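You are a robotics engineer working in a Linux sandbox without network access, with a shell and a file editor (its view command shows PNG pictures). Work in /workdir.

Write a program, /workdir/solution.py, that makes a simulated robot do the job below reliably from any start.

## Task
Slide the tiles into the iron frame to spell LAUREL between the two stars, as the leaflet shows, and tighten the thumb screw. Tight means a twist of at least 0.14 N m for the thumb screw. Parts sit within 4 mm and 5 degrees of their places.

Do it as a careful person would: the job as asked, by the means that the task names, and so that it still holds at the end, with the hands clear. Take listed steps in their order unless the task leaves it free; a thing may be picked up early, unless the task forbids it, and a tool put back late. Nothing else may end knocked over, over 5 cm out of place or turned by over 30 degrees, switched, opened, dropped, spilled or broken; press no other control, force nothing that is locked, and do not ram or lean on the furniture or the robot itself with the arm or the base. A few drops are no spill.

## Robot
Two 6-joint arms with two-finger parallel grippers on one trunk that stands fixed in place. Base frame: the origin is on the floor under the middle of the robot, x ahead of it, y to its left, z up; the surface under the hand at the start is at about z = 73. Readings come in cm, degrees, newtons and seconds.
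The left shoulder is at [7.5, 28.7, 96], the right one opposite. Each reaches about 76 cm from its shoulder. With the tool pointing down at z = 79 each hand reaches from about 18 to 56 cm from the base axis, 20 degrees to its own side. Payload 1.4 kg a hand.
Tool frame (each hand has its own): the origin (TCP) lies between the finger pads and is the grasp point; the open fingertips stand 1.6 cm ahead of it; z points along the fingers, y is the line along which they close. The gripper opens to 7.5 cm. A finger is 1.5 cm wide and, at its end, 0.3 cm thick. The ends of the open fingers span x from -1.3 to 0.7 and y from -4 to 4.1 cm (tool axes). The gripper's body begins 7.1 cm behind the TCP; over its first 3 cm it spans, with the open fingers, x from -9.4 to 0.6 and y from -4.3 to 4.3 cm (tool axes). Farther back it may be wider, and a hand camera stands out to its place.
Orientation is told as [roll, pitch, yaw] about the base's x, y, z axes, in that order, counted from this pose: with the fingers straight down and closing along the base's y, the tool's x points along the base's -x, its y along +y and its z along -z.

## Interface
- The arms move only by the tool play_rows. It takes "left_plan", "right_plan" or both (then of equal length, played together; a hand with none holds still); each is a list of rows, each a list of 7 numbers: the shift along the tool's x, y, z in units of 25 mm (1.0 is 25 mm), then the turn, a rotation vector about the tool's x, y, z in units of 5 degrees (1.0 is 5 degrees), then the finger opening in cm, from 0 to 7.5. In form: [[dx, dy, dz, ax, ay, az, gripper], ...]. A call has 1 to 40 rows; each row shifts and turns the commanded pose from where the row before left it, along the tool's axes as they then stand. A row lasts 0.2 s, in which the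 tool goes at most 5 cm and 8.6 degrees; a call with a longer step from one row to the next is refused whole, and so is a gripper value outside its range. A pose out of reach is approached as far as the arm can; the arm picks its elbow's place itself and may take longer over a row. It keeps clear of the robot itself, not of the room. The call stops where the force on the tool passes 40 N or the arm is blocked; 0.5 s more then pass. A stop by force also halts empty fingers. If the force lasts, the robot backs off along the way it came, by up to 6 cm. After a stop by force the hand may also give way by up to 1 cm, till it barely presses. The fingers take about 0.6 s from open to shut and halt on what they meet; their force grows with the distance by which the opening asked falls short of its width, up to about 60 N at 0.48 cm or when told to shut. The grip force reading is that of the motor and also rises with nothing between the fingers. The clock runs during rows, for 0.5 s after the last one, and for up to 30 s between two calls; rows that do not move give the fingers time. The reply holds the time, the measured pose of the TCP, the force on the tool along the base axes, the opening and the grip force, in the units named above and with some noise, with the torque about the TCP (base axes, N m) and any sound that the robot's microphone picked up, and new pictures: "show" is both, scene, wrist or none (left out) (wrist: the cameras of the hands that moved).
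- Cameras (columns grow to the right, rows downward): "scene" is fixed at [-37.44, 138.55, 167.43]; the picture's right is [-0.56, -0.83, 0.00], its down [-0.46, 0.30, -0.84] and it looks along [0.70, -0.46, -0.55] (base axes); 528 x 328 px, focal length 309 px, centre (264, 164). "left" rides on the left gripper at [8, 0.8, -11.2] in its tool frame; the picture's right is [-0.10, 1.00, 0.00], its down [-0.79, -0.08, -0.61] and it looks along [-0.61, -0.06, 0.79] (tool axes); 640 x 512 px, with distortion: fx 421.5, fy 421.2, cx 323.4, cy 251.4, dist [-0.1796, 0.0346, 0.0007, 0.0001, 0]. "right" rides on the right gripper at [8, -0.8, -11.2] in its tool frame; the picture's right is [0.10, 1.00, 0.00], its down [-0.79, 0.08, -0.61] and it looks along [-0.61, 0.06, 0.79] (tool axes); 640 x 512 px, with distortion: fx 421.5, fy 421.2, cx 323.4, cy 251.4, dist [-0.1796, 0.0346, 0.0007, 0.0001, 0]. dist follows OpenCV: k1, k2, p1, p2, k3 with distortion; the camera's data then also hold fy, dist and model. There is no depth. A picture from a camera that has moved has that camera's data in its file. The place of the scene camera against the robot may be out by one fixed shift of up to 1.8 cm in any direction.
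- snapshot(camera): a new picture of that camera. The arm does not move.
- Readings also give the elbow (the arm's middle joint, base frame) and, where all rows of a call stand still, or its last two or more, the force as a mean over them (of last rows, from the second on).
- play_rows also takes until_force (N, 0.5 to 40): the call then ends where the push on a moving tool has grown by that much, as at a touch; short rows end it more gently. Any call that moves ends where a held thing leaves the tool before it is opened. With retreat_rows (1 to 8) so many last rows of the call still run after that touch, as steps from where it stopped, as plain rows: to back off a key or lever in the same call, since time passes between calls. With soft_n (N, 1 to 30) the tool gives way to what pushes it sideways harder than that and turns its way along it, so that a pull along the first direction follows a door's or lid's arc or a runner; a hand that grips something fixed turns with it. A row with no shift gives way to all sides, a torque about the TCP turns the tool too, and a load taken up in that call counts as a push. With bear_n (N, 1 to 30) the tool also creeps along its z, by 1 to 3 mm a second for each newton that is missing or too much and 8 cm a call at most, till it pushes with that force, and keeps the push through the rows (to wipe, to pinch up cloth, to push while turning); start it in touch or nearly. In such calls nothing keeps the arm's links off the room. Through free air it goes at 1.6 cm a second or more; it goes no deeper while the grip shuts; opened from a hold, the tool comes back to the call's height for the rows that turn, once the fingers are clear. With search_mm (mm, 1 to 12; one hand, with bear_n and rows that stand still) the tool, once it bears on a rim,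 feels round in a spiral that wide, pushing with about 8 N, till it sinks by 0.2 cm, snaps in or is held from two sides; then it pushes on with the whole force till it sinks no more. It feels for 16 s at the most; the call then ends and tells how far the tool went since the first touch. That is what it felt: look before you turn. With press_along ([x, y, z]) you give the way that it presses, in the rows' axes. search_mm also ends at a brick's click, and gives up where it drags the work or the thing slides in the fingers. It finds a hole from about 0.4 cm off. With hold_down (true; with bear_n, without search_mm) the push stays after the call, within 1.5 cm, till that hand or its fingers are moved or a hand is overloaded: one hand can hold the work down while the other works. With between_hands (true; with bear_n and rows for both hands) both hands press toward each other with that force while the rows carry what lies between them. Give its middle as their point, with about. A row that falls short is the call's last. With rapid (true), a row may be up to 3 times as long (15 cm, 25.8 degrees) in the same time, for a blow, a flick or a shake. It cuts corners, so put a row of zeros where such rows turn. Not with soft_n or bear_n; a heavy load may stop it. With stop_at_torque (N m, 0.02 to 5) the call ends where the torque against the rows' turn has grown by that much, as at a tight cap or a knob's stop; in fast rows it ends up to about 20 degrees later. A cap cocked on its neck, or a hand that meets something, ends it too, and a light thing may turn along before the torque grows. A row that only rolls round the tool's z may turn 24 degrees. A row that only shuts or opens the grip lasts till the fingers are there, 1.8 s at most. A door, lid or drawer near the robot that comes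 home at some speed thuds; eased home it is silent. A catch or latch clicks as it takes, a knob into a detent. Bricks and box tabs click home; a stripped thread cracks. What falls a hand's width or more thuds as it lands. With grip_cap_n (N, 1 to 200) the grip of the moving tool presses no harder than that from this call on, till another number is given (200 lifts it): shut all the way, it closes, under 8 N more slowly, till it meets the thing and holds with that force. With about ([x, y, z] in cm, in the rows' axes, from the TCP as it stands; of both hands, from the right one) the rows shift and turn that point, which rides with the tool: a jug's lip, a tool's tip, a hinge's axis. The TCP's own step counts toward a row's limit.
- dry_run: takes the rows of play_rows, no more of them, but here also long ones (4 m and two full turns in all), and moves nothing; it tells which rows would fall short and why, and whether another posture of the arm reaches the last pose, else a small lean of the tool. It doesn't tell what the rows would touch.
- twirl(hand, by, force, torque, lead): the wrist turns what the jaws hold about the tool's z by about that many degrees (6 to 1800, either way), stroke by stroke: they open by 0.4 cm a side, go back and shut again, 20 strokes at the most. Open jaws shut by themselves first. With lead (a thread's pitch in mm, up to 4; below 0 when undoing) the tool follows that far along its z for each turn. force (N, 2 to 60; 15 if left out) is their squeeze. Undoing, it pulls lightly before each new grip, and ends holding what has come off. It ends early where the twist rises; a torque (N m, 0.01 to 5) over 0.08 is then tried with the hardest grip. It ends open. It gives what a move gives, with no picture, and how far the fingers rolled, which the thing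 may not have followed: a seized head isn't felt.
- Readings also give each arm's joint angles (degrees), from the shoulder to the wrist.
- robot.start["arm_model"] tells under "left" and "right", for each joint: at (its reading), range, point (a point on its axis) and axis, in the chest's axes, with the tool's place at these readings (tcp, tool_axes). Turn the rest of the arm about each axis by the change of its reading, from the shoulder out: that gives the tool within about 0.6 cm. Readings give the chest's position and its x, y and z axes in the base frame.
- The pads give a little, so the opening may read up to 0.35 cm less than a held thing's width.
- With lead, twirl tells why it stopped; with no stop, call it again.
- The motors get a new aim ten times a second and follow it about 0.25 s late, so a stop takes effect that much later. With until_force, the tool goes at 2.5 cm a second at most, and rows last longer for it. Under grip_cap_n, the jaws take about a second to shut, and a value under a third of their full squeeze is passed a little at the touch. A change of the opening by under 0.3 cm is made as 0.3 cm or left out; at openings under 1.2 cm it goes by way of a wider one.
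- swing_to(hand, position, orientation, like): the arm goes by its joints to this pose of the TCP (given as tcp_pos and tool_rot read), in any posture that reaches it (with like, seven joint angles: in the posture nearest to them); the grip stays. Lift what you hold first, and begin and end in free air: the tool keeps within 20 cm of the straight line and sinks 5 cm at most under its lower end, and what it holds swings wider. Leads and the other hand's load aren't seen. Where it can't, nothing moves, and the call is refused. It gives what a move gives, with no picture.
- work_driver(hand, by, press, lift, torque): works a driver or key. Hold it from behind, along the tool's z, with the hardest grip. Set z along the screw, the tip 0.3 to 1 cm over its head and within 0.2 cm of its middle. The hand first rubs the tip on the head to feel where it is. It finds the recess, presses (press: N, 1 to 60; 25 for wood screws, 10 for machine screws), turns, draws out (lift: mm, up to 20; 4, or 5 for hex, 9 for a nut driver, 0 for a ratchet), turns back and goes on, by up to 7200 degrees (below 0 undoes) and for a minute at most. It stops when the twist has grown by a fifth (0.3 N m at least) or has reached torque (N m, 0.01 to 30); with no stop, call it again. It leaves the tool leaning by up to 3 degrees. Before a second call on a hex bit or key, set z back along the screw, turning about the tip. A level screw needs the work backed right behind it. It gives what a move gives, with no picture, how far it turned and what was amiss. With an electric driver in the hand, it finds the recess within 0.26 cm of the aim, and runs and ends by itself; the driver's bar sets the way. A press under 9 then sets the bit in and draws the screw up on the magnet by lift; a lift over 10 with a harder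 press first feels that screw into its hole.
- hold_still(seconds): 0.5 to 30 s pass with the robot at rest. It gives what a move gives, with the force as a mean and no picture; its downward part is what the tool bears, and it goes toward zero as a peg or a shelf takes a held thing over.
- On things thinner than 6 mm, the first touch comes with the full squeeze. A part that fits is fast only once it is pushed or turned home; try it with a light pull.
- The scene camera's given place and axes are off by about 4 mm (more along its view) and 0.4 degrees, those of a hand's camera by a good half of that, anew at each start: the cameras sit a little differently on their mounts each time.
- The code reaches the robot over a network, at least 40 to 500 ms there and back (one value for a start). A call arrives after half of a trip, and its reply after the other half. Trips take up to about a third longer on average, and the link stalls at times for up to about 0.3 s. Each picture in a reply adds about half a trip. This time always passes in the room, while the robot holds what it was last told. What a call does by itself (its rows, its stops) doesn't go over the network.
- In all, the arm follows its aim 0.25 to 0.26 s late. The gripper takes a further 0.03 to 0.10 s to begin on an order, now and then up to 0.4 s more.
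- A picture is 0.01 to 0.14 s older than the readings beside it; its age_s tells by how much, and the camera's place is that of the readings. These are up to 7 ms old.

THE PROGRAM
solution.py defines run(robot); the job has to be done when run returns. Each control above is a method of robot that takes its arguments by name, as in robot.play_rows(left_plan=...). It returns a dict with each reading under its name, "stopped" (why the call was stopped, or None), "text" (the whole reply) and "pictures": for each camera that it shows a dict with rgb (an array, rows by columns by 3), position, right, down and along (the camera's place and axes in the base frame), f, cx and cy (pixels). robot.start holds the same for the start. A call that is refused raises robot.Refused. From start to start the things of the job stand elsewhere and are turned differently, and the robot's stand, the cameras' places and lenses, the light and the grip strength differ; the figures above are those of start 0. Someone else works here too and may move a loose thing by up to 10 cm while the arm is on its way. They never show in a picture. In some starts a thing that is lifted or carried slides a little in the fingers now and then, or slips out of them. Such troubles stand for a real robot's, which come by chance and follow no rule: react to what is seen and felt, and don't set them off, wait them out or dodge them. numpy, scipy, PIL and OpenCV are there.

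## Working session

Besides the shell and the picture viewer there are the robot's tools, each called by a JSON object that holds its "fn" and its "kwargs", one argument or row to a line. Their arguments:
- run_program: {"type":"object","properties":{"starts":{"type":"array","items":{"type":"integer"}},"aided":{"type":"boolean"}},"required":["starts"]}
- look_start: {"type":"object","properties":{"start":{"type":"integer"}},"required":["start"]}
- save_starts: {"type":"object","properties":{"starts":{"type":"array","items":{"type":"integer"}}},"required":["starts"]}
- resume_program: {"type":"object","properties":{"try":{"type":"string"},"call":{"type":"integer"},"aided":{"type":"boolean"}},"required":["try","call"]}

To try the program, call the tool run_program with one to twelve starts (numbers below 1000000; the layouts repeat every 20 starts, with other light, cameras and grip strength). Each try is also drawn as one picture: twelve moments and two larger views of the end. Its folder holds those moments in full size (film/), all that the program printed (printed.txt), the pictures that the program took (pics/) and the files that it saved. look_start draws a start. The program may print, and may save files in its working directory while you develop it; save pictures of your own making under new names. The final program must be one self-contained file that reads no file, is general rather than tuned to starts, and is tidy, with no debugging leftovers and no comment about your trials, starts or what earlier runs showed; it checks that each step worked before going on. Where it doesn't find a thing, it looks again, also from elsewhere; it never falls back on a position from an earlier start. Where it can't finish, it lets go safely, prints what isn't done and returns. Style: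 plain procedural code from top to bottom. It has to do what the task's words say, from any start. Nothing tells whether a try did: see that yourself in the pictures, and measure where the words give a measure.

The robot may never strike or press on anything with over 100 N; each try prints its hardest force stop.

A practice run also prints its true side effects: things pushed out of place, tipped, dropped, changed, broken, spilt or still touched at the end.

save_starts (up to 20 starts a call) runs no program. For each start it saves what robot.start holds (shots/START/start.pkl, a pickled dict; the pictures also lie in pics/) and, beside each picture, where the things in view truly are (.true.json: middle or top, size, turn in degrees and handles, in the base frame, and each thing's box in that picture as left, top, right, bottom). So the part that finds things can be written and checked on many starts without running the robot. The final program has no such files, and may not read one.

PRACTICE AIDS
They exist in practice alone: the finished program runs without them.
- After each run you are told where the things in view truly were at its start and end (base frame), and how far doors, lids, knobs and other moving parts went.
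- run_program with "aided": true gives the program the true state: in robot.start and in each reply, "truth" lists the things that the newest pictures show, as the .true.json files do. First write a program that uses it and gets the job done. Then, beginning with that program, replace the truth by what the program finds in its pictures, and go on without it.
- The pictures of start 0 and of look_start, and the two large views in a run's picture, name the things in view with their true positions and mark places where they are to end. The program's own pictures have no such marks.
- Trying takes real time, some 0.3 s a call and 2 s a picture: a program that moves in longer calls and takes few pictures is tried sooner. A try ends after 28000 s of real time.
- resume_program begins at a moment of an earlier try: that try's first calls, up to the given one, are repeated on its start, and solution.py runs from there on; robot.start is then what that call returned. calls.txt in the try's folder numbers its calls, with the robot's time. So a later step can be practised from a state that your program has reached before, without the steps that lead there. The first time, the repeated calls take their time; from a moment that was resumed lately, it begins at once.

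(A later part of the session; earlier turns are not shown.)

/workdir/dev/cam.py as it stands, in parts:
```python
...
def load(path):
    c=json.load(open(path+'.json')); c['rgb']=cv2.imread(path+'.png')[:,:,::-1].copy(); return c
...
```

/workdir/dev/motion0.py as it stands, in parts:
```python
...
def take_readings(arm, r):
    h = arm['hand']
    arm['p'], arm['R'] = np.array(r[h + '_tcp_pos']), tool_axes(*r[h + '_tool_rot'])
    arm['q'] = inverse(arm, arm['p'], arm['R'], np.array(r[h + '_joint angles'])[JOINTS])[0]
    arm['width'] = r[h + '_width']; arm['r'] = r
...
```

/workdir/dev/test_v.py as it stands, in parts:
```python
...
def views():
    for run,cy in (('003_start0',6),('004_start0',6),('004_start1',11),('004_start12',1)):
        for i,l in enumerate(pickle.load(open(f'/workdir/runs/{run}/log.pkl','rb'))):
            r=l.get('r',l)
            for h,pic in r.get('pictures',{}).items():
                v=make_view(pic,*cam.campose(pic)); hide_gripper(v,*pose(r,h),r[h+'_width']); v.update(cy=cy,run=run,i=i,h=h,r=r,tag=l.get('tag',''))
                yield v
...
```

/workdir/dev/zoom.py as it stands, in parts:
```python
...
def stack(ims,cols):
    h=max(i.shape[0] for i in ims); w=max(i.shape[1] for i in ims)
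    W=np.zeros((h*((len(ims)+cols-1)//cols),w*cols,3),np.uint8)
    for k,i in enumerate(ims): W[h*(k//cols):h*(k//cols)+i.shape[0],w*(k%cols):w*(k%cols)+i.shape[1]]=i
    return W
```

View /tmp/a.png

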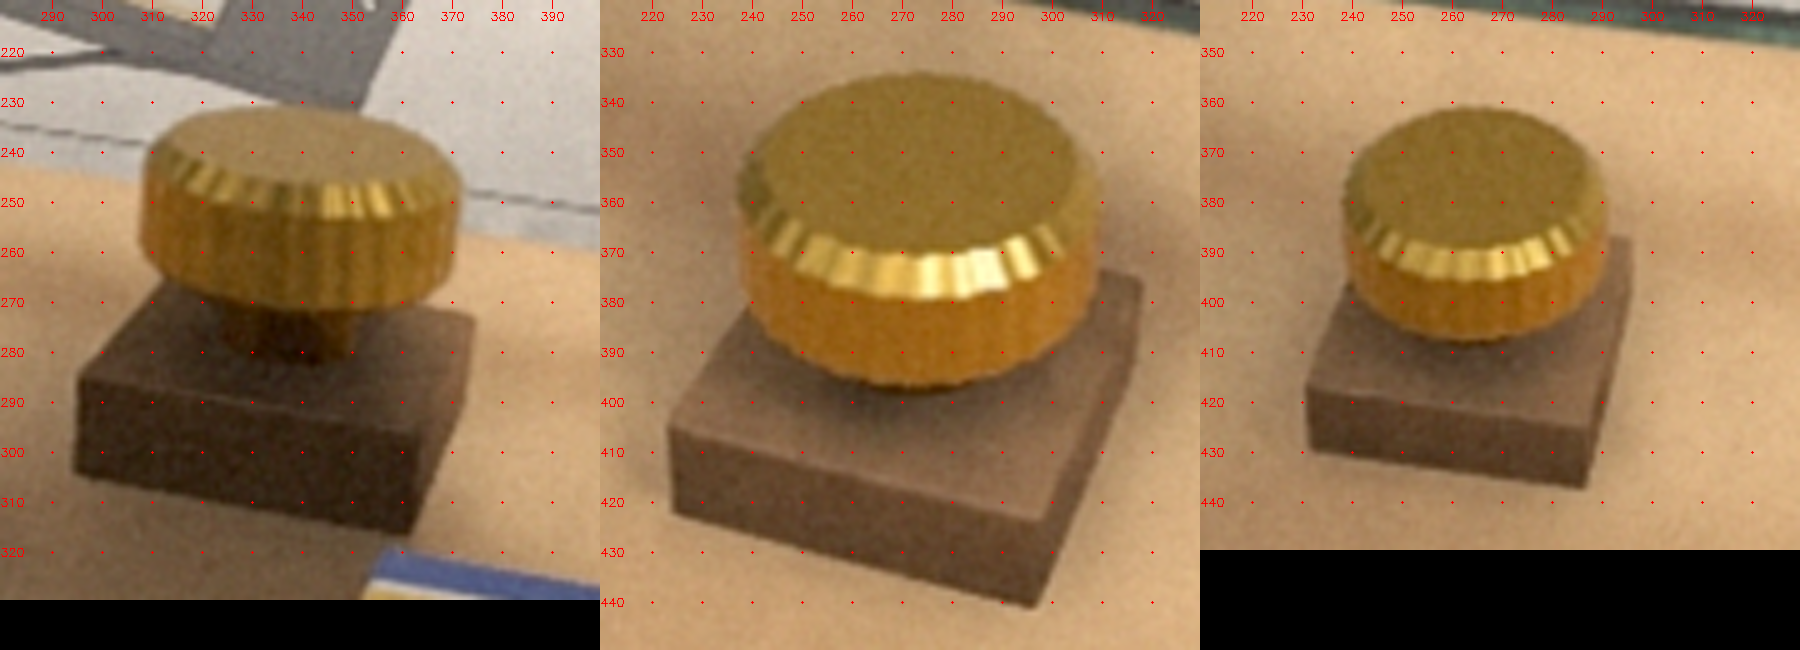

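```bash
cd /workdir; df -h . | tail -1; cat > dev/p1_head.py <<'EOF'
"""Slide the tiles of the house sign into the iron frame and tighten the thumb screw.

Lengths are in cm. A pose is (place, axes) in the base frame. The readings are some degrees off,
so each close move is steered by the hand camera, which sees fingers and work in one picture.

Own axes of the things:
  hand   origin between the lowest corners of the fingertips, z up the fingers, x away from the camera
  tile   origin in the middle of its face, z out of the face, x toward the top of the letter
  frame  origin on its floor in the middle of the open end, z up, y along the channel
  screw  origin at the end of its thread, z toward the head
"""
import cv2
import numpy as np
from scipy.spatial.transform import Rotation

SIGN = "*LAUREL*"
TABLE = 73.0
TILE_LENGTH, TILE_WIDTH, TILE_THICKNESS = 7.5, 3.5, 0.7
CHANNEL_LENGTH = 30.0
BAY_LENGTH = 5.4                        # the part of the channel that has no lips
HOLE = np.array([0.0, 1.11, 0.0])
SCREW_HEAD = ((1.2, 2.4), (1.4, 2.2), (1.4, 1.25))  # rims as (radius, height)

GLYPH_NAMES = "*LAURE"
GLYPHS = """
............ ............ ............ ............ ............ ............
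............ .+###+...... .....##..... .####...+##. .+######.... .+########+.
............ ..###....... ....+##+.... ..##.....#.. ..##...##... ..###.....+.
.....++..... ..###....... ....++##.... ..##.....#.. ..##...##+.. ..###.....+.
.....##..... ..###....... ....+.##.... ..##.....#.. ..##...+#+.. ..###.......
....+##+.... ..###....... ......##+... ..##.....#.. ..##...##+.. ..###...+...
...+#++#+... ..###....... ...+..+#+... ..##.....#.. ..##...##... ..###...#...
.###+..+###. ..###....... ...+...##... ..##.....#.. ..##++##+... ..#######...
...+#++#+... ..###....... ...#..+##... ..##.....#.. ..##+###.... ..###...#...
....+##+.... ..###....... ..+#+++##+.. ..##.....#.. ..##..##.... ..###.......
.....##..... ..###....... ..#....+##.. ..##.....#.. ..##..+##... ..###.......
.....++..... ..###.....+. ..+.....##.. ..##+....#.. ..##...##... ..###.....+.
............ ..###.....#. .++.....##+. ..+##+..#+.. ..##...+##.. ..###.....#.
............ .+###++++##. .##....+###. ...+####+... .####...###. .##########.
............ ............ ............ ............ ............ ............
"""

AHEAD, LEFT, UP = np.eye(3)
JOINTS = [0, 1, 3, 4, 5, 6]             # the third of the seven readings is no joint
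FLIP = np.diag([-1.0, 1.0, -1.0])       # hand axes in tool axes
FINGERTIP = np.array([0.55, 0.0, 1.6])  # hand origin in the tool frame
PIVOT = np.array([8.0, 0.0, -11.2])     # the point of the tool frame that the readings place best
WIDE = 7.5
RED, BLUE, INK, BRASS = range(4)        # layers of a view


# ---------------------------------------------------------------- poses

def unit(v):
    return v / np.linalg.norm(v, axis=-1, keepdims=True)


def turn(vector):
    return cv2.Rodrigues(np.asarray(vector, float))[0]


def turn_of(R):
    return Rotation.from_matrix(R).as_rotvec()


def angles(roll=0.0, pitch=0.0, yaw=0.0):
    return Rotation.from_euler("xyz", [roll, pitch, yaw], degrees=True).as_matrix()


def angles_of(R):
    return Rotation.from_matrix(R).as_euler("xyz", degrees=True)


def tilt_of(R):
    return np.degrees(np.arccos(np.clip(R[2, 2], -1, 1)))


def at(x=0.0, y=0.0, z=0.0, roll=0.0, pitch=0.0, yaw=0.0):
    return np.array([x, y, z], float), angles(roll, pitch, yaw)


def chain(*poses):
    p, R = poses[0]
    for p1, R1 in poses[1:]:
        p, R = p + R @ p1, R @ R1
    return p, R


def undo(pose):
    return -pose[1].T @ pose[0], pose[1].T


def seen_from(origin, pose):
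    return chain(undo(origin), pose)


def shifted(pose, by):
    return pose[0] + by, pose[1]


EOF
cat > dev/p2_arm.py <<'EOF'
# ---------------------------------------------------------------- arms

def new_arm(robot, hand):
    start, model = robot.start, robot.start["arm_model"][hand]
    limits = np.array(model["range"])[JOINTS]
    arm = dict(robot=robot, hand=hand, side=1 if hand == "left" else -1, model=model,
               low=limits[:, 0] + 0.5, high=limits[:, 1] - 0.5,
               chest=np.array(start["chest position"]),
               tool=Rotation.from_matrix(np.array(model["tool_axes"]).T).as_matrix(),
               lag=np.outer([-1, 1], [0.2, 0.9, 0.4, 0.3, 0.25, 0.25]),  # degrees, going down and up
               bend=np.eye(3), grip=WIDE)
    take_readings(arm, start)
    picture = start["pictures"][hand]
    axes = Rotation.from_matrix(np.array([picture[k] for k in ("right", "down", "along")]).T)
    arm["mount"] = seen_from(arm["pose"], (np.array(picture["position"]), axes.as_matrix()))
    reset_aim(arm)
    return arm


def forward(arm, q):
    """The TCP's pose and its Jacobian at the joint angles q."""
    model, R, origin = arm["model"], np.eye(3), arm["chest"]
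    axes, points = [], []
    for angle, j in zip(q, JOINTS):
        axis, point = unit(np.array(model["axis"][j])), np.array(model["point"][j])
        axes.append(R @ axis)
        points.append(R @ point + origin)
        step = turn(axis * np.radians(angle - model["at"][j]))
        origin, R = R @ (point - step @ point) + origin, R @ step
    p, axes = R @ model["tcp"] + origin, np.array(axes)
    return (p, R @ arm["tool"]), np.vstack([np.cross(axes, p - np.array(points)).T, 20 * axes.T])


def inverse(arm, tcp, q):
    """The joint angles nearest to q that give this TCP pose, and by how much they miss it."""
    for _ in range(40):
        (p, R), J = forward(arm, q)
        miss = np.r_[tcp[0] - p, 20 * turn_of(tcp[1] @ R.T)]
        if np.linalg.norm(miss) < 0.003:
            break
        step = np.degrees(np.linalg.solve(J.T @ J + 0.2 * np.eye(6), J.T @ miss))
        q = np.clip(q + step * min(1, 20 / np.abs(step).max()), arm["low"], arm["high"])
    return q, np.linalg.norm(miss)


def tcp_for(arm, pose):
    """The reading at which the hand truly has this pose."""
    true_axes = pose[1] @ FLIP
    axes = arm["bend"].T @ true_axes
    return pose[0] + true_axes @ (PIVOT - FINGERTIP) - axes @ PIVOT, axes


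def in_reach(arm, *poses):
    """Whether the hand can take all these poses with the joints well off their ends."""
    for pose in poses:
        q, miss = inverse(arm, tcp_for(arm, pose), np.array([0.0, 45, 70, 45, 90, 0]))
        if miss > 0.05 or q[2] < 30 or min((q - arm["low"]).min(), (arm["high"] - q).min()) < 4:
            return False
    return True


def take_readings(arm, reply):
    hand = arm["hand"]
    p, R = arm["tcp"] = np.array(reply[hand + "_tcp_pos"]), angles(*reply[hand + "_tool_rot"]) @ FLIP
    true_axes = arm["bend"] @ R
    arm["pose"] = p + R @ PIVOT + true_axes @ (FINGERTIP - PIVOT), true_axes @ FLIP
    arm["q"] = inverse(arm, (p, R), np.array(reply[hand + "_joint angles"])[JOINTS])[0]
    arm["width"], arm["reply"] = reply[hand + "_width"], reply


def reset_aim(arm):
    """Make the commanded pose known again by commanding the one that the arm has."""
    hand, reply = arm["hand"], arm["reply"]
    arm["aim"] = arm["tcp"]
    try:
        take_readings(arm, arm["robot"].swing_to(hand=hand, position=reply[hand + "_tcp_pos"],
                                                 orientation=reply[hand + "_tool_rot"],
                                                 like=reply[hand + "_joint angles"]))
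    except arm["robot"].Refused:
        pass


def play(arm, rows, **options):
    """Play rows of any number. True if they ran to their end."""
    for first in range(0, len(rows), 40):
        plan = [[float(v) for v in row] for row in rows[first:first + 40]]
        take_readings(arm, arm["robot"].play_rows(**{arm["hand"] + "_plan": plan}, **options))
        if arm["reply"]["stopped"]:
            reset_aim(arm)
            return False
    return True


def move(arm, *poses, pace=2.5, touching=False, **options):
    """Take the hand through the poses on straight lines, at up to pace cm a row.

    Friction keeps each joint behind its command, so the command leads it by that lag,
    which is learnt from the moves in free air. True if the move was not stopped.
    """
    q = reached = start = arm["q"]
    (p0, R0), way, rows = arm["tcp"], np.zeros(6), []
    for pose in poses:
        p1, R1 = tcp_for(arm, pose)
        swing = turn_of(R0.T @ R1)
        count = 2 + int(np.ceil(1.5 * max(np.linalg.norm(p1 - p0) / pace, np.degrees(np.linalg.norm(swing)) / 6)))
        for share in (1 - np.cos(np.pi * np.arange(1, count + 1) / count)) / 2:
            q = inverse(arm, (p0 + share * (p1 - p0), R0 @ turn(share * swing)), q)[0]
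            moves = np.abs(q - reached) > 0.04
            way, reached = np.where(moves, np.sign(q - reached), way), np.where(moves, q, reached)
            led = np.clip(q + arm["lag"].mean(0) + way * np.diff(arm["lag"], axis=0)[0] / 2, arm["low"], arm["high"])
            rows += rows_to(arm, forward(arm, led)[0])
        p0, R0 = p1, R1
    done = play(arm, rows, **options)
    if done and not touching:
        for j in np.flatnonzero(way * (arm["q"] - start) > 0.3):
            k = int(way[j] > 0)
            arm["lag"][k, j] += 0.25 * np.clip(led[j] - arm["q"][j] - arm["lag"][k, j], -0.6, 0.6)
    return done


def rows_to(arm, tcp):
    """The rows, mostly one, that take the commanded pose to tcp."""
    shift, R = seen_from(arm["aim"], tcp)
    swing = turn_of(R)
    count = 1 + int(max(np.linalg.norm(shift) / 4.8, np.degrees(np.linalg.norm(swing)) / 8.4))
    arm["aim"] = tcp
    return [[*(turn(swing * k / count).T @ shift / count / 2.5), *(np.degrees(swing) / count / 5), arm["grip"]]
            for k in range(count)]


def set_grip(arm, opening, **options):
    arm["grip"] = opening
    play(arm, [[0] * 6 + [opening]] * 3, **options)


def rise(arm, height):
    """Go straight up until the fingertips are at least this high."""
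    if arm["pose"][0][2] < height - 0.3:
        move(arm, shifted(arm["pose"], UP * (height - arm["pose"][0][2])), pace=1.5)


def park(arm):
    home = at(24, 28 * arm["side"], TABLE + 17)
    if np.linalg.norm(arm["pose"][0] - home[0]) > 3:
        rise(arm, TABLE + 8)
        arm["grip"] = WIDE
        move(arm, home, pace=4)


EOF
cat > dev/p3_vision.py <<'EOF'
# ---------------------------------------------------------------- pictures

def look(arm):
    reply = arm["robot"].snapshot(camera=arm["hand"])
    if arm["hand"] + "_tcp_pos" in reply:
        take_readings(arm, reply)
    return make_view(arm, reply["pictures"][arm["hand"]])


def make_view(arm, picture):
    """A hand camera's picture as colour layers, with its lens, its pose and what the gripper hides."""
    r, g, b = cv2.split(cv2.GaussianBlur(np.asarray(picture["rgb"], np.float32), (0, 0), 0.7))
    warm = np.maximum(r, g)
    view = dict(layers=[r, b, 250 * (b - warm) / (b + warm + 20), 250 * (g - b) / (g + b + 20)], green=g,
                focal=np.array([picture["f"], picture["fy"]]), centre=np.array([picture["cx"], picture["cy"]]),
                dist=np.array(picture["dist"], float), pose=chain(arm["pose"], arm["mount"]),
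                hidden=np.zeros(r.shape, np.uint8))
    finger = np.array([[x, y, z] for x, z, thick in ((-0.1, 0, 0.33), (1.0, 0, 0.33), (-0.1, 6.9, 2.5), (7.0, 6.9, 2.5))
                       for y in (0, thick)]) + LEFT * arm["width"] / 2
    for side in (-1, 1):
        hide(view, arm["pose"], finger * [1, side, 1], 3)
    hide(view, arm["pose"], [[x, y, z] for x in (0, 10) for y in (-6, -3, 0, 3, 6) for z in (8.7, 10.5)], 3)
    return view


def project(view, points):
    X = (np.asarray(points, float).reshape(-1, 3) - view["pose"][0]) @ view["pose"][1]
    x, y = np.clip(X[:, :2] / np.maximum(X[:, 2:], 1e-3), -3, 3).T
    k1, k2, p1, p2, k3 = view["dist"]
    r2 = x * x + y * y
    gain = 1 + r2 * (k1 + r2 * (k2 + r2 * k3))
    bent = np.stack([x * gain + 2 * p1 * x * y + p2 * (r2 + 2 * x * x),
                     y * gain + 2 * p2 * x * y + p1 * (r2 + 2 * y * y)], 1)
    return bent * view["focal"] + view["centre"]


def sample(image, pixels, outside=0):
    flat = pixels.reshape(-1, 2).astype(np.float32)
    grid = np.resize(flat, (len(flat) // 1000 + 1, 1000, 2))
    values = cv2.remap(image, grid, None, cv2.INTER_LINEAR, borderValue=outside)
    return values.ravel()[:len(flat)].reshape(pixels.shape[:-1])


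def visible(view, pixels):
    return sample(view["hidden"], pixels, 255) == 0


def hide(view, pose, corners, margin):
    """Mark the pixels that a convex thing with these corners covers."""
    hull = cv2.convexHull(np.round(project(view, pose[0] + np.array(corners) @ pose[1].T)).astype(np.int32))
    cv2.fillConvexPoly(view["hidden"], hull, 255)
    cv2.polylines(view["hidden"], [hull], True, 255, 2 * margin)


def flat_view(view, layer, pose, xs, ys):
    """A layer as it lies on the xy plane of the pose, and where it can be seen."""
    p, R = pose
    pixels = project(view, p + xs[:, None, None] * R[:, 0] + ys[:, None] * R[:, 1]).reshape(len(xs), len(ys), 2)
    return sample(view["layers"][layer], pixels), visible(view, pixels)


def calibrate_mount(arm):
    """Correct the camera's place on the hand by where it sees the open fingertips."""
    view, (p, R) = look(arm), arm["pose"]
    tips = [p + R @ [-0.05, side * (arm["width"] / 2 + 0.15), 0.05] for side in (-1, 1)]
    seen = []
    for u, v in np.round(project(view, tips)).astype(int):
        patch = cv2.resize(view["green"][v - 25:v + 26, u - 25:u + 26], None, fx=4, fy=4)
        dark = patch < (np.percentile(patch, 5) + np.median(patch[:40])) / 2
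        _, labels, stats, _ = cv2.connectedComponentsWithStats(dark.astype(np.uint8))
        if len(stats) < 2:
            return False
        rows, columns = np.nonzero(labels == 1 + np.argmax(stats[1:, cv2.CC_STAT_AREA]))
        end = np.array([columns[rows < rows.min() + 12].mean() + 0.5, rows.min()])
        seen.append(end / 4 - 0.5 + [u - 25, v - 25])
    offset = np.zeros(3)
    for _ in range(3):
        miss = (seen - project(view, tips - offset)).ravel()
        J = np.array([(project(view, tips - offset - 0.01 * e) - project(view, tips - offset)).ravel()
                      for e in np.eye(3)]).T / 0.01
        offset = offset + np.linalg.lstsq(J, miss, rcond=None)[0]
    if np.abs(miss).max() > 2 or np.linalg.norm(offset) > 0.9:
        return False
    arm["mount"] = shifted(arm["mount"], R.T @ offset)
    return True


# ---------------------------------------------------------------- fitting shapes to pictures
# A shape is a function from the camera's place, in the thing's axes, to points on its edges.
# Each row holds the point, the edge's direction, the direction to its brighter side and the layer.

def edge(a, b, bright, layer, step=0.2):
    a, b = np.array(a, float), np.array(b, float)
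    points = np.linspace(a, b, max(2, round(np.linalg.norm(b - a) / step)))
    return np.c_[points, np.tile(np.r_[unit(b - a), bright, layer], (len(points), 1))]


def tile_shape(eye):
    """The long sides and the borders of the blue and yellow stripes."""
    edges = []
    for s in (-1, 1):
        for x, bright, layer in ((2.814, -s, BLUE), (3.097, s, BLUE), (3.23, -s, RED),
                                 (3.76 if s * eye[0] > 3.75 else 3.71, -s, INK)):
            edges.append(edge((s * x, -1.45, 0), (s * x, 1.45, 0), bright * AHEAD, layer, 0.3))
        edges.append(edge((-2.5, s * 1.742, 0), (2.5, s * 1.742, 0), -s * LEFT, BLUE))
    return np.vstack(edges)


def frame_shape(eye):
    """The frame's outline against the board, seen from the robot's side."""
    half, foot, wall, lip, length = 4.245, -0.655, 0.43, 0.98, 30.4
    edges = [edge((-half, a, foot), (-half, b, foot), -AHEAD, RED)
             for a, b in ((0.2, 1.1), (3.7, 5.0), (8.5, 12.0), (18.5, 22.0))]
    edges.append(edge((half, 0.2, wall), (half, BAY_LENGTH - 0.7, wall), AHEAD, RED))
    edges.append(edge((half, BAY_LENGTH, wall + 0.15), (half, BAY_LENGTH, lip - 0.1), -LEFT, RED))
    edges.append(edge((half, BAY_LENGTH + 0.2, lip), (half, length - 0.3, lip), AHEAD, RED, 0.4))
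    z = 0 if eye[1] > 0 else -0.2
    edges.append(edge((-3, 0, z), (3, 0, z), -LEFT, RED))
    if eye[1] < length:
        edges.append(edge((-3.8, length, lip), (3.8, length, lip), LEFT, RED))
    scroll = np.array([[4.354, 5.25, -0.18], [4.964, 8.26, -0.18], [6.566, 11.27, -0.18], [7.03, 13.6, -0.18]])
    for half_scroll in (scroll, scroll * [1, -1, 1] + 30.96 * LEFT):
        for rod in (half_scroll * [-1, 1, 1], half_scroll[1:]):
            for a, b in zip(rod, rod[1:]):
                across = unit(np.cross(b - a, a - eye))
                for out in (across, -across):
                    edges.append(edge(a + 0.15 * (b - a) + 0.19 * out, b - 0.15 * (b - a) + 0.19 * out, out, RED, 0.3))
    return np.vstack(edges)


def screw_shape(eye):
    """The outline of the brass head."""
    sight = unit(1.8 * UP - eye)
    across = unit(np.cross(sight, UP))
    edges = []
    for a in np.radians(np.arange(3, 360, 6)):
        out = np.cos(a) * across + np.sin(a) * np.cross(across, sight)
        for _ in range(2):
            point = max((r * unit(out * [1, 1, 0]) + z * UP for r, z in SCREW_HEAD), key=lambda p: p @ out)
            ray = unit(point - eye)
            out = unit(out - (out @ ray) * ray)
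        edges.append(np.r_[point, np.cross(ray, out), -out, BRASS][None])
    radius, (top, bottom) = SCREW_HEAD[1][0], (SCREW_HEAD[1][1], SCREW_HEAD[2][1])
    for out in (across, -across):
        out = unit(out + radius * eye * [1, 1, 0] / (eye[:2] @ eye[:2]))
        edges.append(edge(radius * out + (bottom + 0.1) * UP, radius * out + (top - 0.1) * UP, -out, BRASS, 0.1))
    return np.vstack(edges)


def edge_strength(view, edges, pixels, along, normal):
    """How well each of the trial pixels (edge point, trial, 2) looks like its edge."""
    strength = np.zeros(pixels.shape[:2])
    for layer, image in enumerate(view["layers"]):
        k = edges[:, 9] == layer
        if k.any():
            for t in (-1.5, 0, 1.5):
                centre = pixels[k] + t * along[k, None]
                strength[k] += sample(image, centre + normal[k, None]) - sample(image, centre - normal[k, None])
    return strength / 3 * visible(view, pixels)


def fit(view, guess, shape, search=10, slack=5.0):
    """The pose near the guess at which the shape's edges lie on those of the picture.

    search is how many pixels, and slack about how many degrees, the guess may be off.
    Gives the pose, the share of the edge points in sight that agree, and their number.
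    """
    p, R = guess
    stiffness = np.repeat([1 / 2.0, 1 / np.radians(slack)], 3) ** 2
    for stage, span in enumerate((8, 6, 4, 3, 3)):
        edges = shape(R.T @ (view["pose"][0] - p))
        points = p + edges[:, :3] @ R.T
        pixels = project(view, points)
        along = unit(project(view, points + 0.02 * edges[:, 3:6] @ R.T) - pixels + 1e-9)
        normal = along[:, ::-1] * [1, -1]
        bright = project(view, points + 0.02 * edges[:, 6:9] @ R.T) - pixels
        normal *= np.sign((normal * bright).sum(1))[:, None]
        if stage == 0:
            steps = np.arange(-search, search + 1, 2.0)
            shifts = np.stack(np.meshgrid(steps, steps), -1).reshape(-1, 2)
            score = np.clip(edge_strength(view, edges, pixels[:, None] + shifts, along, normal), 0, 25).sum(0)
            pixels = pixels + shifts[np.argmax(cv2.GaussianBlur(score.reshape(len(steps), -1), (0, 0), 1))]
        seen = visible(view, pixels)
        if seen.sum() < 15:
            return guess, 0.0, 0
        edges, pixels, along, normal = edges[seen], pixels[seen], along[seen], normal[seen]

        offsets = np.arange(-span - 1, span + 1.1, 0.5)
        profile = edge_strength(view, edges, pixels[:, None] + offsets[:, None] * normal[:, None], along, normal)
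        k = 1 + np.argmax((profile * np.exp(-0.5 * (offsets / span / 1.5) ** 2))[:, 1:-1], 1)
        before, peak, after = (profile[np.arange(len(k)), k + i] for i in (-1, 0, 1))
        found = (peak > 6) & (peak >= before) & (peak >= after)
        fine = 0.25 * found * (before - after) / np.minimum(before - 2 * peak + after, -1e-6)
        targets = pixels + (offsets[k] + fine)[:, None] * normal

        for scale in (span, span / 2, span / 4):
            points = p + edges[:, :3] @ R.T
            pixels = project(view, points)
            miss = ((targets - pixels) * normal).sum(1)
            nudges = [*np.eye(3), *(np.cross(e, points - p) for e in np.eye(3))]
            J = np.stack([((project(view, points + 1e-4 * n) - pixels) * normal).sum(1) for n in nudges], 1) / 1e-4
            weight = found / (1 + (miss / scale) ** 2) ** 2
            back = np.r_[guess[0] - p, turn_of(guess[1] @ R.T)]
            step = np.linalg.solve(J.T @ (weight[:, None] * J) + np.diag(stiffness),
                                   J.T @ (weight * miss) + stiffness * back)
            p, R = p + step[:3], turn(step[3:]) @ R
    good = found & (np.abs(miss) < 1.2)
    return (p, R), good.mean(), good.sum()


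# ---------------------------------------------------------------- finding the things

def glyph(letter):
    k = GLYPH_NAMES.index(letter)
    cells = np.array([[".+#".index(c) / 2 for c in row.split()[k]] for row in GLYPHS.split("\n")[1:-1]], np.float32)
    return cv2.GaussianBlur(cv2.resize(cells, (60, 75)), (0, 0), 1.5)


def ink_on(view, pose, half_width=1.5):
    """The blue print round the origin of the pose, upright and in the scale of the glyphs."""
    ink, seen = flat_view(view, INK, pose, np.linspace(2.22, -2.22, 75),
                          np.linspace(half_width - 0.025, 0.025 - half_width, round(half_width * 40)))
    return cv2.GaussianBlur(np.clip((ink - 10) / 40, 0, 1), (0, 0), 3), seen


def likeness(a, b, seen):
    if seen.mean() < 0.6:
        return 0.0
    a, b = a[seen] - a[seen].mean(), b[seen] - b[seen].mean()
    return a @ b / np.sqrt((a @ a + 1) * (b @ b + 1))


def read_tile(view, guess, search, slack=10.0):
    """The tile near the guess as (letter, pose), or None."""
    pose, share, count = fit(view, guess, tile_shape, search, slack)
    if share < 0.7 or count < 70:
        return None
    ink, seen = ink_on(view, pose)
    scores = [(likeness(ink, glyph(letter)[::way, ::way], seen), letter, way)
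              for letter in GLYPH_NAMES for way in ((1,) if letter == "*" else (1, -1))]
    (best, letter, way), (second, _, _) = sorted(scores, reverse=True)[:2]
    if best < 0.7 or best - second < 0.06:
        return None
    return letter, pose if way > 0 else chain(pose, at(yaw=180))


def table_map(view, layer, height, cell):
    """A layer as seen from above at this height, and the function from its cells to places."""
    corner = np.array([15.0, view["pose"][0][1] - 40])
    image, seen = flat_view(view, layer, at(*corner, height), np.arange(0, 58, cell), np.arange(0, 80, cell))
    return image, seen, lambda cells: corner + cell * np.asarray(cells)


def find_tiles(view):
    """All tiles in sight, found by their pairs of blue stripes."""
    height, eye = TABLE + 3, view["pose"][0]
    ink, seen, place = table_map(view, INK, height, 0.1)
    _, labels, stats, _ = cv2.connectedComponentsWithStats(((ink > 30) & seen).astype(np.uint8))
    stripes, tiles = [], []
    for k in np.flatnonzero((stats[:, cv2.CC_STAT_AREA] > 40) & (stats[:, cv2.CC_STAT_AREA] < 450)):
        points = place(np.argwhere(labels == k))
        spread, axes = np.linalg.eigh(np.cov(points.T))
        width, length = np.sqrt(12 * np.abs(spread))
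        if width < 1.2 and 2.2 < length < 4.8:
            stripes.append((points.mean(0), axes[:, 1], length))
    for i, (a, axis_a, length_a) in enumerate(stripes):
        for b, axis_b, length_b in stripes[:i]:
            apart, way = np.linalg.norm(b - a), unit(b - a if b[0] > a[0] else a - b)
            if (5.2 < apart < 9 and 1.5 < 2 * apart / (length_a + length_b) < 2.6
                    and max(abs(way @ axis_a), abs(way @ axis_b)) < 0.35):
                middle = eye + (np.r_[(a + b) / 2, height] - eye) * 6.97 / apart
                tile = read_tile(view, at(*middle, yaw=np.degrees(np.arctan2(way[1], way[0]))), 4)
                if tile:
                    tiles.append(tile)
    return tiles


def fit_frame(view, guess, search):
    pose, share, count = fit(view, guess, frame_shape, search, 2.0)
    return pose if share > 0.6 and count > 55 and tilt_of(pose[1]) < 5 else None


def find_frame(view):
    """The frame, found by the dark rectangle of its open end, or None."""
    height, cell = TABLE + 2.4, 0.25
    red, seen, place = table_map(view, RED, height, cell)
    dark = (seen * np.where(red < 0.42 * np.percentile(red[seen], 85), 1, -1)).astype(np.float32)
    x, y = np.mgrid[-40:41, -40:41] * cell
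    best = []
    for yaw in range(-30, 31, 3):
        u, v, _ = np.tensordot(angles(yaw=-yaw)[:, :2], [x, y + 4], 1)
        inside, around = (abs(u) < 4.2) & (v > 0) & (v < 12), (abs(u) < 6.2) & (v > -2.5) & (v < 6)
        pattern = (inside / inside.sum() - (around & ~inside) / (around & ~inside).sum()).astype(np.float32)
        score = cv2.filter2D(dark, -1, pattern, borderType=cv2.BORDER_CONSTANT)
        best.append((score.max(), yaw, np.unravel_index(score.argmax(), score.shape)))
    score, yaw, cells = max(best)
    return fit_frame(view, at(*(place(cells) - [0, 4]), height - 0.2, yaw=yaw), 14) if score > 1.2 else None


def fit_screw(view, guess, search, slack):
    pose, share, count = fit(view, guess, screw_shape, search, slack)
    return pose if share > 0.5 and count > 35 else None


def find_screw(view):
    """The upright screw, found as a brass disc, or None."""
    height, cell = TABLE + 3.7, 0.15
    brass, seen, place = table_map(view, BRASS, height, cell)
    radius = np.hypot(*np.mgrid[-20:21, -20:21]) * cell
    disc, ring = radius < 1.2, (radius > 2.1) & (radius < 3)
    score = cv2.filter2D(brass, -1, disc / disc.sum()) - cv2.filter2D(np.maximum(brass, 30), -1, ring / ring.sum())
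    score *= cv2.erode(seen.astype(np.uint8), disc.astype(np.uint8))
    if score.max() < 20:
        return None
    head = place(np.unravel_index(score.argmax(), score.shape))
    return fit_screw(view, at(*head, height - 1.8), 8, 1.0)


def tile_in_channel(view, frame, letter, low, high):
    """Where between low and high along the channel this letter stands upright, or None."""
    half = (high - low) / 2 + 1.5
    ink, seen = ink_on(view, chain(frame, at(0, (low + high) / 2, TILE_THICKNESS)), half)
    pattern = glyph(letter)
    scores = [likeness(ink[:, k:k + 60], pattern, seen[:, k:k + 60]) for k in range(ink.shape[1] - 59)]
    return high - 0.05 * np.argmax(scores) if max(scores) > 0.7 else None


EOF
cat > dev/test_v2.py <<'EOF'
import sys,pickle,time; sys.path.insert(0,'/workdir/dev')
src=''.join(open(f'/workdir/dev/{f}.py').read() for f in ('p1_head','p2_arm','p3_vision'))
exec(src)
np.set_printoptions(precision=2,suppress=True,linewidth=170)
class Fake:
    class Refused(Exception): pass
    def swing_to(s,**k): return s.start
    def snapshot(s,camera): return s.cur
for run,st,cy in (('004_start0',0,6),('004_start1',1,11),('004_start12',12,1),('003_start0',0,6)):
    rb=Fake(); rb.start=pickle.load(open(f'/workdir/shots/{st}/start.pkl','rb'))
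    arms={h:new_arm(rb,h) for h in ('left','right')}
    rb.cur=rb.start; m=arms['right']['mount'][0]; print('mount',calibrate_mount(arms['right']),arms['right']['mount'][0]-m)
    for i,l in enumerate(pickle.load(open(f'/workdir/runs/{run}/log.pkl','rb'))):
        r=l.get('r',l)
        for h in r.get('pictures',{}):
            if l.get('tag') in ('small','side') or (run[:3]=='003' and not 3<i<11): continue
            rb.cur=r; v=look(arms[h]); t=time.time(); T=find_tiles(v); t1=time.time(); F=find_frame(v) if h=='right' else None; t2=time.time(); S=find_screw(v); t3=time.time()
            print(run,i,h,[(a,(p[0]-[0,cy,0]).round(1).tolist(),round(angles_of(p[1])[2])) for a,p in T],'F',F and (F[0]-[0,cy,0],angles_of(F[1])),'S',S and S[0]-[0,cy,0],np.array([t1-t,t2-t1,t3-t2]))
EOF
python3 dev/test_v2.py
```

```text
/dev/vda        252G  1.6G   80G   2% /
mount True [-0.15  0.16 -0.01]
004_start0 0 left [('U', [45.6, 28.2, 75.8], 180), ('*', [45.8, 21.2, 76.0], 1), ('L', [56.1, 28.5, 76.1], -177), ('*', [56.3, 21.6, 76.3], 4)] F None S None [0.17 0.   0.04]
004_start0 1 left [('L', [56.7, 27.9, 75.9], -178), ('*', [56.8, 21.0, 76.2], 3)] F None S None [0.09 0.   0.04]
004_start0 2 left [('U', [45.7, 28.6, 75.8], 179), ('L', [56.4, 28.8, 76.1], -178)] F None S None [0.1  0.   0.04]
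004_start0 3 left [('L', [56.4, 28.3, 75.6], -178), ('*', [56.5, 21.3, 75.9], 3)] F None S None [0.09 0.   0.03]
004_start0 5 right [('A', [56.2, -28.2, 76.3], 0), ('R', [56.3, -21.3, 76.4], -3)] F (array([ 47.43, -14.77,  75.32]), array([ 0.29, -0.57, -1.32])) S [ 67.14 -24.9   73.03] [0.08 0.09 0.09]
004_start0 6 right [('A', [56.2, -28.4, 75.9], 0), ('R', [56.4, -21.3, 76.0], -3)] F None S [ 65.97 -25.25  74.28] [0.1  0.07 0.08]
004_start0 7 right [('E', [45.7, -28.4, 76.0], 2), ('A', [56.3, -28.6, 76.2], 0)] F None S [ 67.41 -24.95  74.19] [0.08 0.07 0.08]
004_start0 8 right [('L', [45.3, -20.9, 75.8], -4), ('A', [55.8, -28.1, 75.8], 0)] F (array([ 46.91, -14.65,  75.13]), array([ 0.72, -0.87, -1.3 ])) S None [0.08 0.1  0.03]
mount True [ 0.24 -0.25 -0.32]
004_start1 0 left [('*', [45.5, 21.8, 76.1], 1)] F None S None [0.06 0.   0.03]
004_start1 1 left [('L', [56.4, 28.5, 76.1], -178), ('*', [56.7, 21.5, 76.2], 3)] F None S None [0.08 0.   0.03]
004_start1 2 left [('U', [45.7, 28.9, 76.0], 180), ('L', [56.3, 29.2, 76.3], -177)] F None S None [0.1  0.   0.03]
004_start1 3 left [('L', [56.4, 28.6, 75.9], -178), ('*', [56.5, 21.6, 76.1], 3)] F None S None [0.08 0.   0.03]
004_start1 5 right [('A', [55.4, -28.6, 75.5], 1), ('R', [55.3, -21.8, 75.7], -2)] F (array([ 46.44, -15.23,  74.75]), array([ 0.22,  1.67, -0.22])) S [ 66.02 -24.8   71.92] [0.1  0.1  0.08]
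004_start1 6 right [('A', [56.1, -28.7, 75.6], 1), ('R', [56.1, -21.7, 75.7], -2)] F None S [ 65.29 -25.33  73.78] [0.08 0.07 0.08]
004_start1 7 right [('E', [45.4, -28.8, 75.7], 2)] F None S [ 66.55 -25.15  73.  ] [0.07 0.06 0.08]
004_start1 8 right [('L', [45.3, -21.8, 75.8], -3)] F (array([ 46.83, -15.51,  74.94]), array([-0.53,  1.82, -0.55])) S None [0.07 0.09 0.04]
mount True [-0.01 -0.02 -0.49]
004_start12 0 left [] F None S None [0.07 0.   0.08]
004_start12 1 left [('L', [54.9, 28.3, 75.8], -178), ('*', [55.0, 21.4, 75.9], 3)] F None S None [0.09 0.   0.04]
004_start12 2 left [('U', [44.8, 28.3, 75.9], 179), ('*', [45.0, 21.3, 75.9], 0)] F None S None [0.08 0.   0.08]
004_start12 3 left [('L', [55.5, 28.5, 75.7], -178), ('*', [55.6, 21.5, 75.8], 3)] F None S None [0.08 0.   0.03]
004_start12 5 right [('A', [56.0, -28.3, 76.2], -1), ('R', [56.3, -21.3, 76.2], -4)] F (array([ 47.38, -14.76,  75.35]), array([-0.02, -0.63, -2.47])) S [ 67.25 -25.65  72.8 ] [0.08 0.09 0.08]
004_start12 6 right [('A', [56.1, -28.4, 75.8], -1), ('R', [56.3, -21.4, 76.0], -4)] F None S [ 65.78 -25.42  74.31] [0.08 0.06 0.08]
004_start12 7 right [('E', [45.6, -28.5, 76.0], 1)] F None S [ 67.02 -25.47  74.42] [0.08 0.07 0.09]
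004_start12 8 right [('L', [45.2, -20.9, 75.7], -5)] F None S None [0.08 0.09 0.08]
mount True [-0.15  0.16 -0.01]
003_start0 4 right [] F None S None [0.06 0.07 0.04]
003_start0 5 right [] F None S [ 65.75 -24.58  74.35] [0.04 0.06 0.07]
003_start0 6 right [] F None S [ 65.2  -24.43  74.67] [0.04 0.06 0.08]
003_start0 7 right [('A', [56.3, -28.1, 76.0], 0)] F None S [ 65.7  -24.53  74.9 ] [0.06 0.07 0.08]
003_start0 8 right [('A', [55.7, -28.1, 75.8], 1)] F None S [ 65.5  -24.89  74.36] [0.06 0.06 0.08]
003_start0 9 right [('E', [45.4, -28.0, 75.8], 2), ('L', [45.5, -21.0, 76.0], -4), ('R', [54.4, -20.9, 76.2], 4)] F None S [ 66.73 -25.09  74.11] [0.1  0.09 0.08]
003_start0 10 right [('L', [45.3, -20.9, 75.8], -4)] F (array([ 46.94, -14.68,  75.18]), array([ 0.48, -0.77, -1.4 ])) S None [0.07 0.09 0.03]
```

```bash
cd /workdir; ls -la . dev runs; cat dev/p1_head.py
```

```text
.:
total 36
drwxr-xr-x  7 agent agent 4096 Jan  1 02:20 .
drwxr-xr-x 22 root  root  4096 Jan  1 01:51 ..
drwxr-xr-x  2 agent agent 4096 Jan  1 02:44 dev
drwxr-xr-x  2 agent agent 4096 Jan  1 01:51 pics
drwxr-xr-x  7 agent agent 4096 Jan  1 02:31 runs
drwxr-xr-x 22 agent agent 4096 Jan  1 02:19 shots
-rw-r--r--  1 agent agent 5709 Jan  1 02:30 solution.py
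drwxr-xr-x  3 agent agent 4096 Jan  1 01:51 start0

dev:
total 92
drwxr-xr-x 2 agent agent  4096 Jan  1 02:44 .
drwxr-xr-x 7 agent agent  4096 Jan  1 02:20 ..
-rw-r--r-- 1 agent agent   787 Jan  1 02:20 base.py
-rw-r--r-- 1 agent agent   619 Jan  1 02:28 cam.py
-rw-r--r-- 1 agent agent  1290 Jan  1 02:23 kin.py
-rw-r--r-- 1 agent agent   636 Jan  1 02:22 mont.py
-rw-r--r-- 1 agent agent  3641 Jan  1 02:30 motion0.py
-rw-r--r-- 1 agent agent  3671 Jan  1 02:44 p1_head.py
-rw-r--r-- 1 agent agent  6412 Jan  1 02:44 p2_arm.py
-rw-r--r-- 1 agent agent 16496 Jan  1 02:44 p3_vision.py
-rw-r--r-- 1 agent agent  1873 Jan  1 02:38 refine.py
-rw-r--r-- 1 agent agent  3319 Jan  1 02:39 refine2.py
-rw-r--r-- 1 agent agent  1932 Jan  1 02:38 test_v.py
-rw-r--r-- 1 agent agent  1319 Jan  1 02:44 test_v2.py
-rw-r--r-- 1 agent agent  9395 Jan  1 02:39 vision0.py
-rw-r--r-- 1 agent agent  1074 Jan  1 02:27 zoom.py

runs:
total 28
drwxr-xr-x 7 agent agent 4096 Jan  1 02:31 .
drwxr-xr-x 7 agent agent 4096 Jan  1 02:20 ..
drwxr-xr-x 4 agent agent 4096 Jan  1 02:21 002_start0
drwxr-xr-x 4 agent agent 4096 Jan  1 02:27 003_start0
drwxr-xr-x 4 agent agent 4096 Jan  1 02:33 004_start0
drwxr-xr-x 4 agent agent 4096 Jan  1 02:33 004_start1
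drwxr-xr-x 4 agent agent 4096 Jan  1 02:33 004_start12
"""Slide the tiles of the house sign into the iron frame and tighten the thumb screw.

Lengths are in cm. A pose is (place, axes) in the base frame. The readings are some degrees off,
so each close move is steered by the hand camera, which sees fingers and work in one picture.

Own axes of the things:
  hand   origin between the lowest corners of the fingertips, z up the fingers, x away from the camera
  tile   origin in the middle of its face, z out of the face, x toward the top of the letter
  frame  origin on its floor in the middle of the open end, z up, y along the channel
  screw  origin at the end of its thread, z toward the head
"""
import cv2
import numpy as np
from scipy.spatial.transform import Rotation

SIGN = "*LAUREL*"
TABLE = 73.0
TILE_LENGTH, TILE_WIDTH, TILE_THICKNESS = 7.5, 3.5, 0.7
CHANNEL_LENGTH = 30.0
BAY_LENGTH = 5.4                        # the part of the channel that has no lips
HOLE = np.array([0.0, 1.11, 0.0])
SCREW_HEAD = ((1.2, 2.4), (1.4, 2.2), (1.4, 1.25))  # rims as (radius, height)

GLYPH_NAMES = "*LAURE"
GLYPHS = """
............ ............ ............ ............ ............ ............
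............ .+###+...... .....##..... .####...+##. .+######.... .+########+.
............ ..###....... ....+##+.... ..##.....#.. ..##...##... ..###.....+.
.....++..... ..###....... ....++##.... ..##.....#.. ..##...##+.. ..###.....+.
.....##..... ..###....... ....+.##.... ..##.....#.. ..##...+#+.. ..###.......
....+##+.... ..###....... ......##+... ..##.....#.. ..##...##+.. ..###...+...
...+#++#+... ..###....... ...+..+#+... ..##.....#.. ..##...##... ..###...#...
.###+..+###. ..###....... ...+...##... ..##.....#.. ..##++##+... ..#######...
...+#++#+... ..###....... ...#..+##... ..##.....#.. ..##+###.... ..###...#...
....+##+.... ..###....... ..+#+++##+.. ..##.....#.. ..##..##.... ..###.......
.....##..... ..###....... ..#....+##.. ..##.....#.. ..##..+##... ..###.......
.....++..... ..###.....+. ..+.....##.. ..##+....#.. ..##...##... ..###.....+.
............ ..###.....#. .++.....##+. ..+##+..#+.. ..##...+##.. ..###.....#.
............ .+###++++##. .##....+###. ...+####+... .####...###. .##########.
............ ............ ............ ............ ............ ............
"""

AHEAD, LEFT, UP = np.eye(3)
JOINTS = [0, 1, 3, 4, 5, 6]             # the third of the seven readings is no joint
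FLIP = np.diag([-1.0, 1.0, -1.0])       # hand axes in tool axes
FINGERTIP = np.array([0.55, 0.0, 1.6])  # hand origin in the tool frame
PIVOT = np.array([8.0, 0.0, -11.2])     # the point of the tool frame that the readings place best
WIDE = 7.5
RED, BLUE, INK, BRASS = range(4)        # layers of a view


# ---------------------------------------------------------------- poses

def unit(v):
    return v / np.linalg.norm(v, axis=-1, keepdims=True)


def turn(vector):
    return cv2.Rodrigues(np.asarray(vector, float))[0]


def turn_of(R):
    return Rotation.from_matrix(R).as_rotvec()


def angles(roll=0.0, pitch=0.0, yaw=0.0):
    return Rotation.from_euler("xyz", [roll, pitch, yaw], degrees=True).as_matrix()


def angles_of(R):
    return Rotation.from_matrix(R).as_euler("xyz", degrees=True)


def tilt_of(R):
    return np.degrees(np.arccos(np.clip(R[2, 2], -1, 1)))


def at(x=0.0, y=0.0, z=0.0, roll=0.0, pitch=0.0, yaw=0.0):
    return np.array([x, y, z], float), angles(roll, pitch, yaw)


def chain(*poses):
    p, R = poses[0]
    for p1, R1 in poses[1:]:
        p, R = p + R @ p1, R @ R1
    return p, R


def undo(pose):
    return -pose[1].T @ pose[0], pose[1].T


def seen_from(origin, pose):
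    return chain(undo(origin), pose)


def shifted(pose, by):
    return pose[0] + by, pose[1]
```

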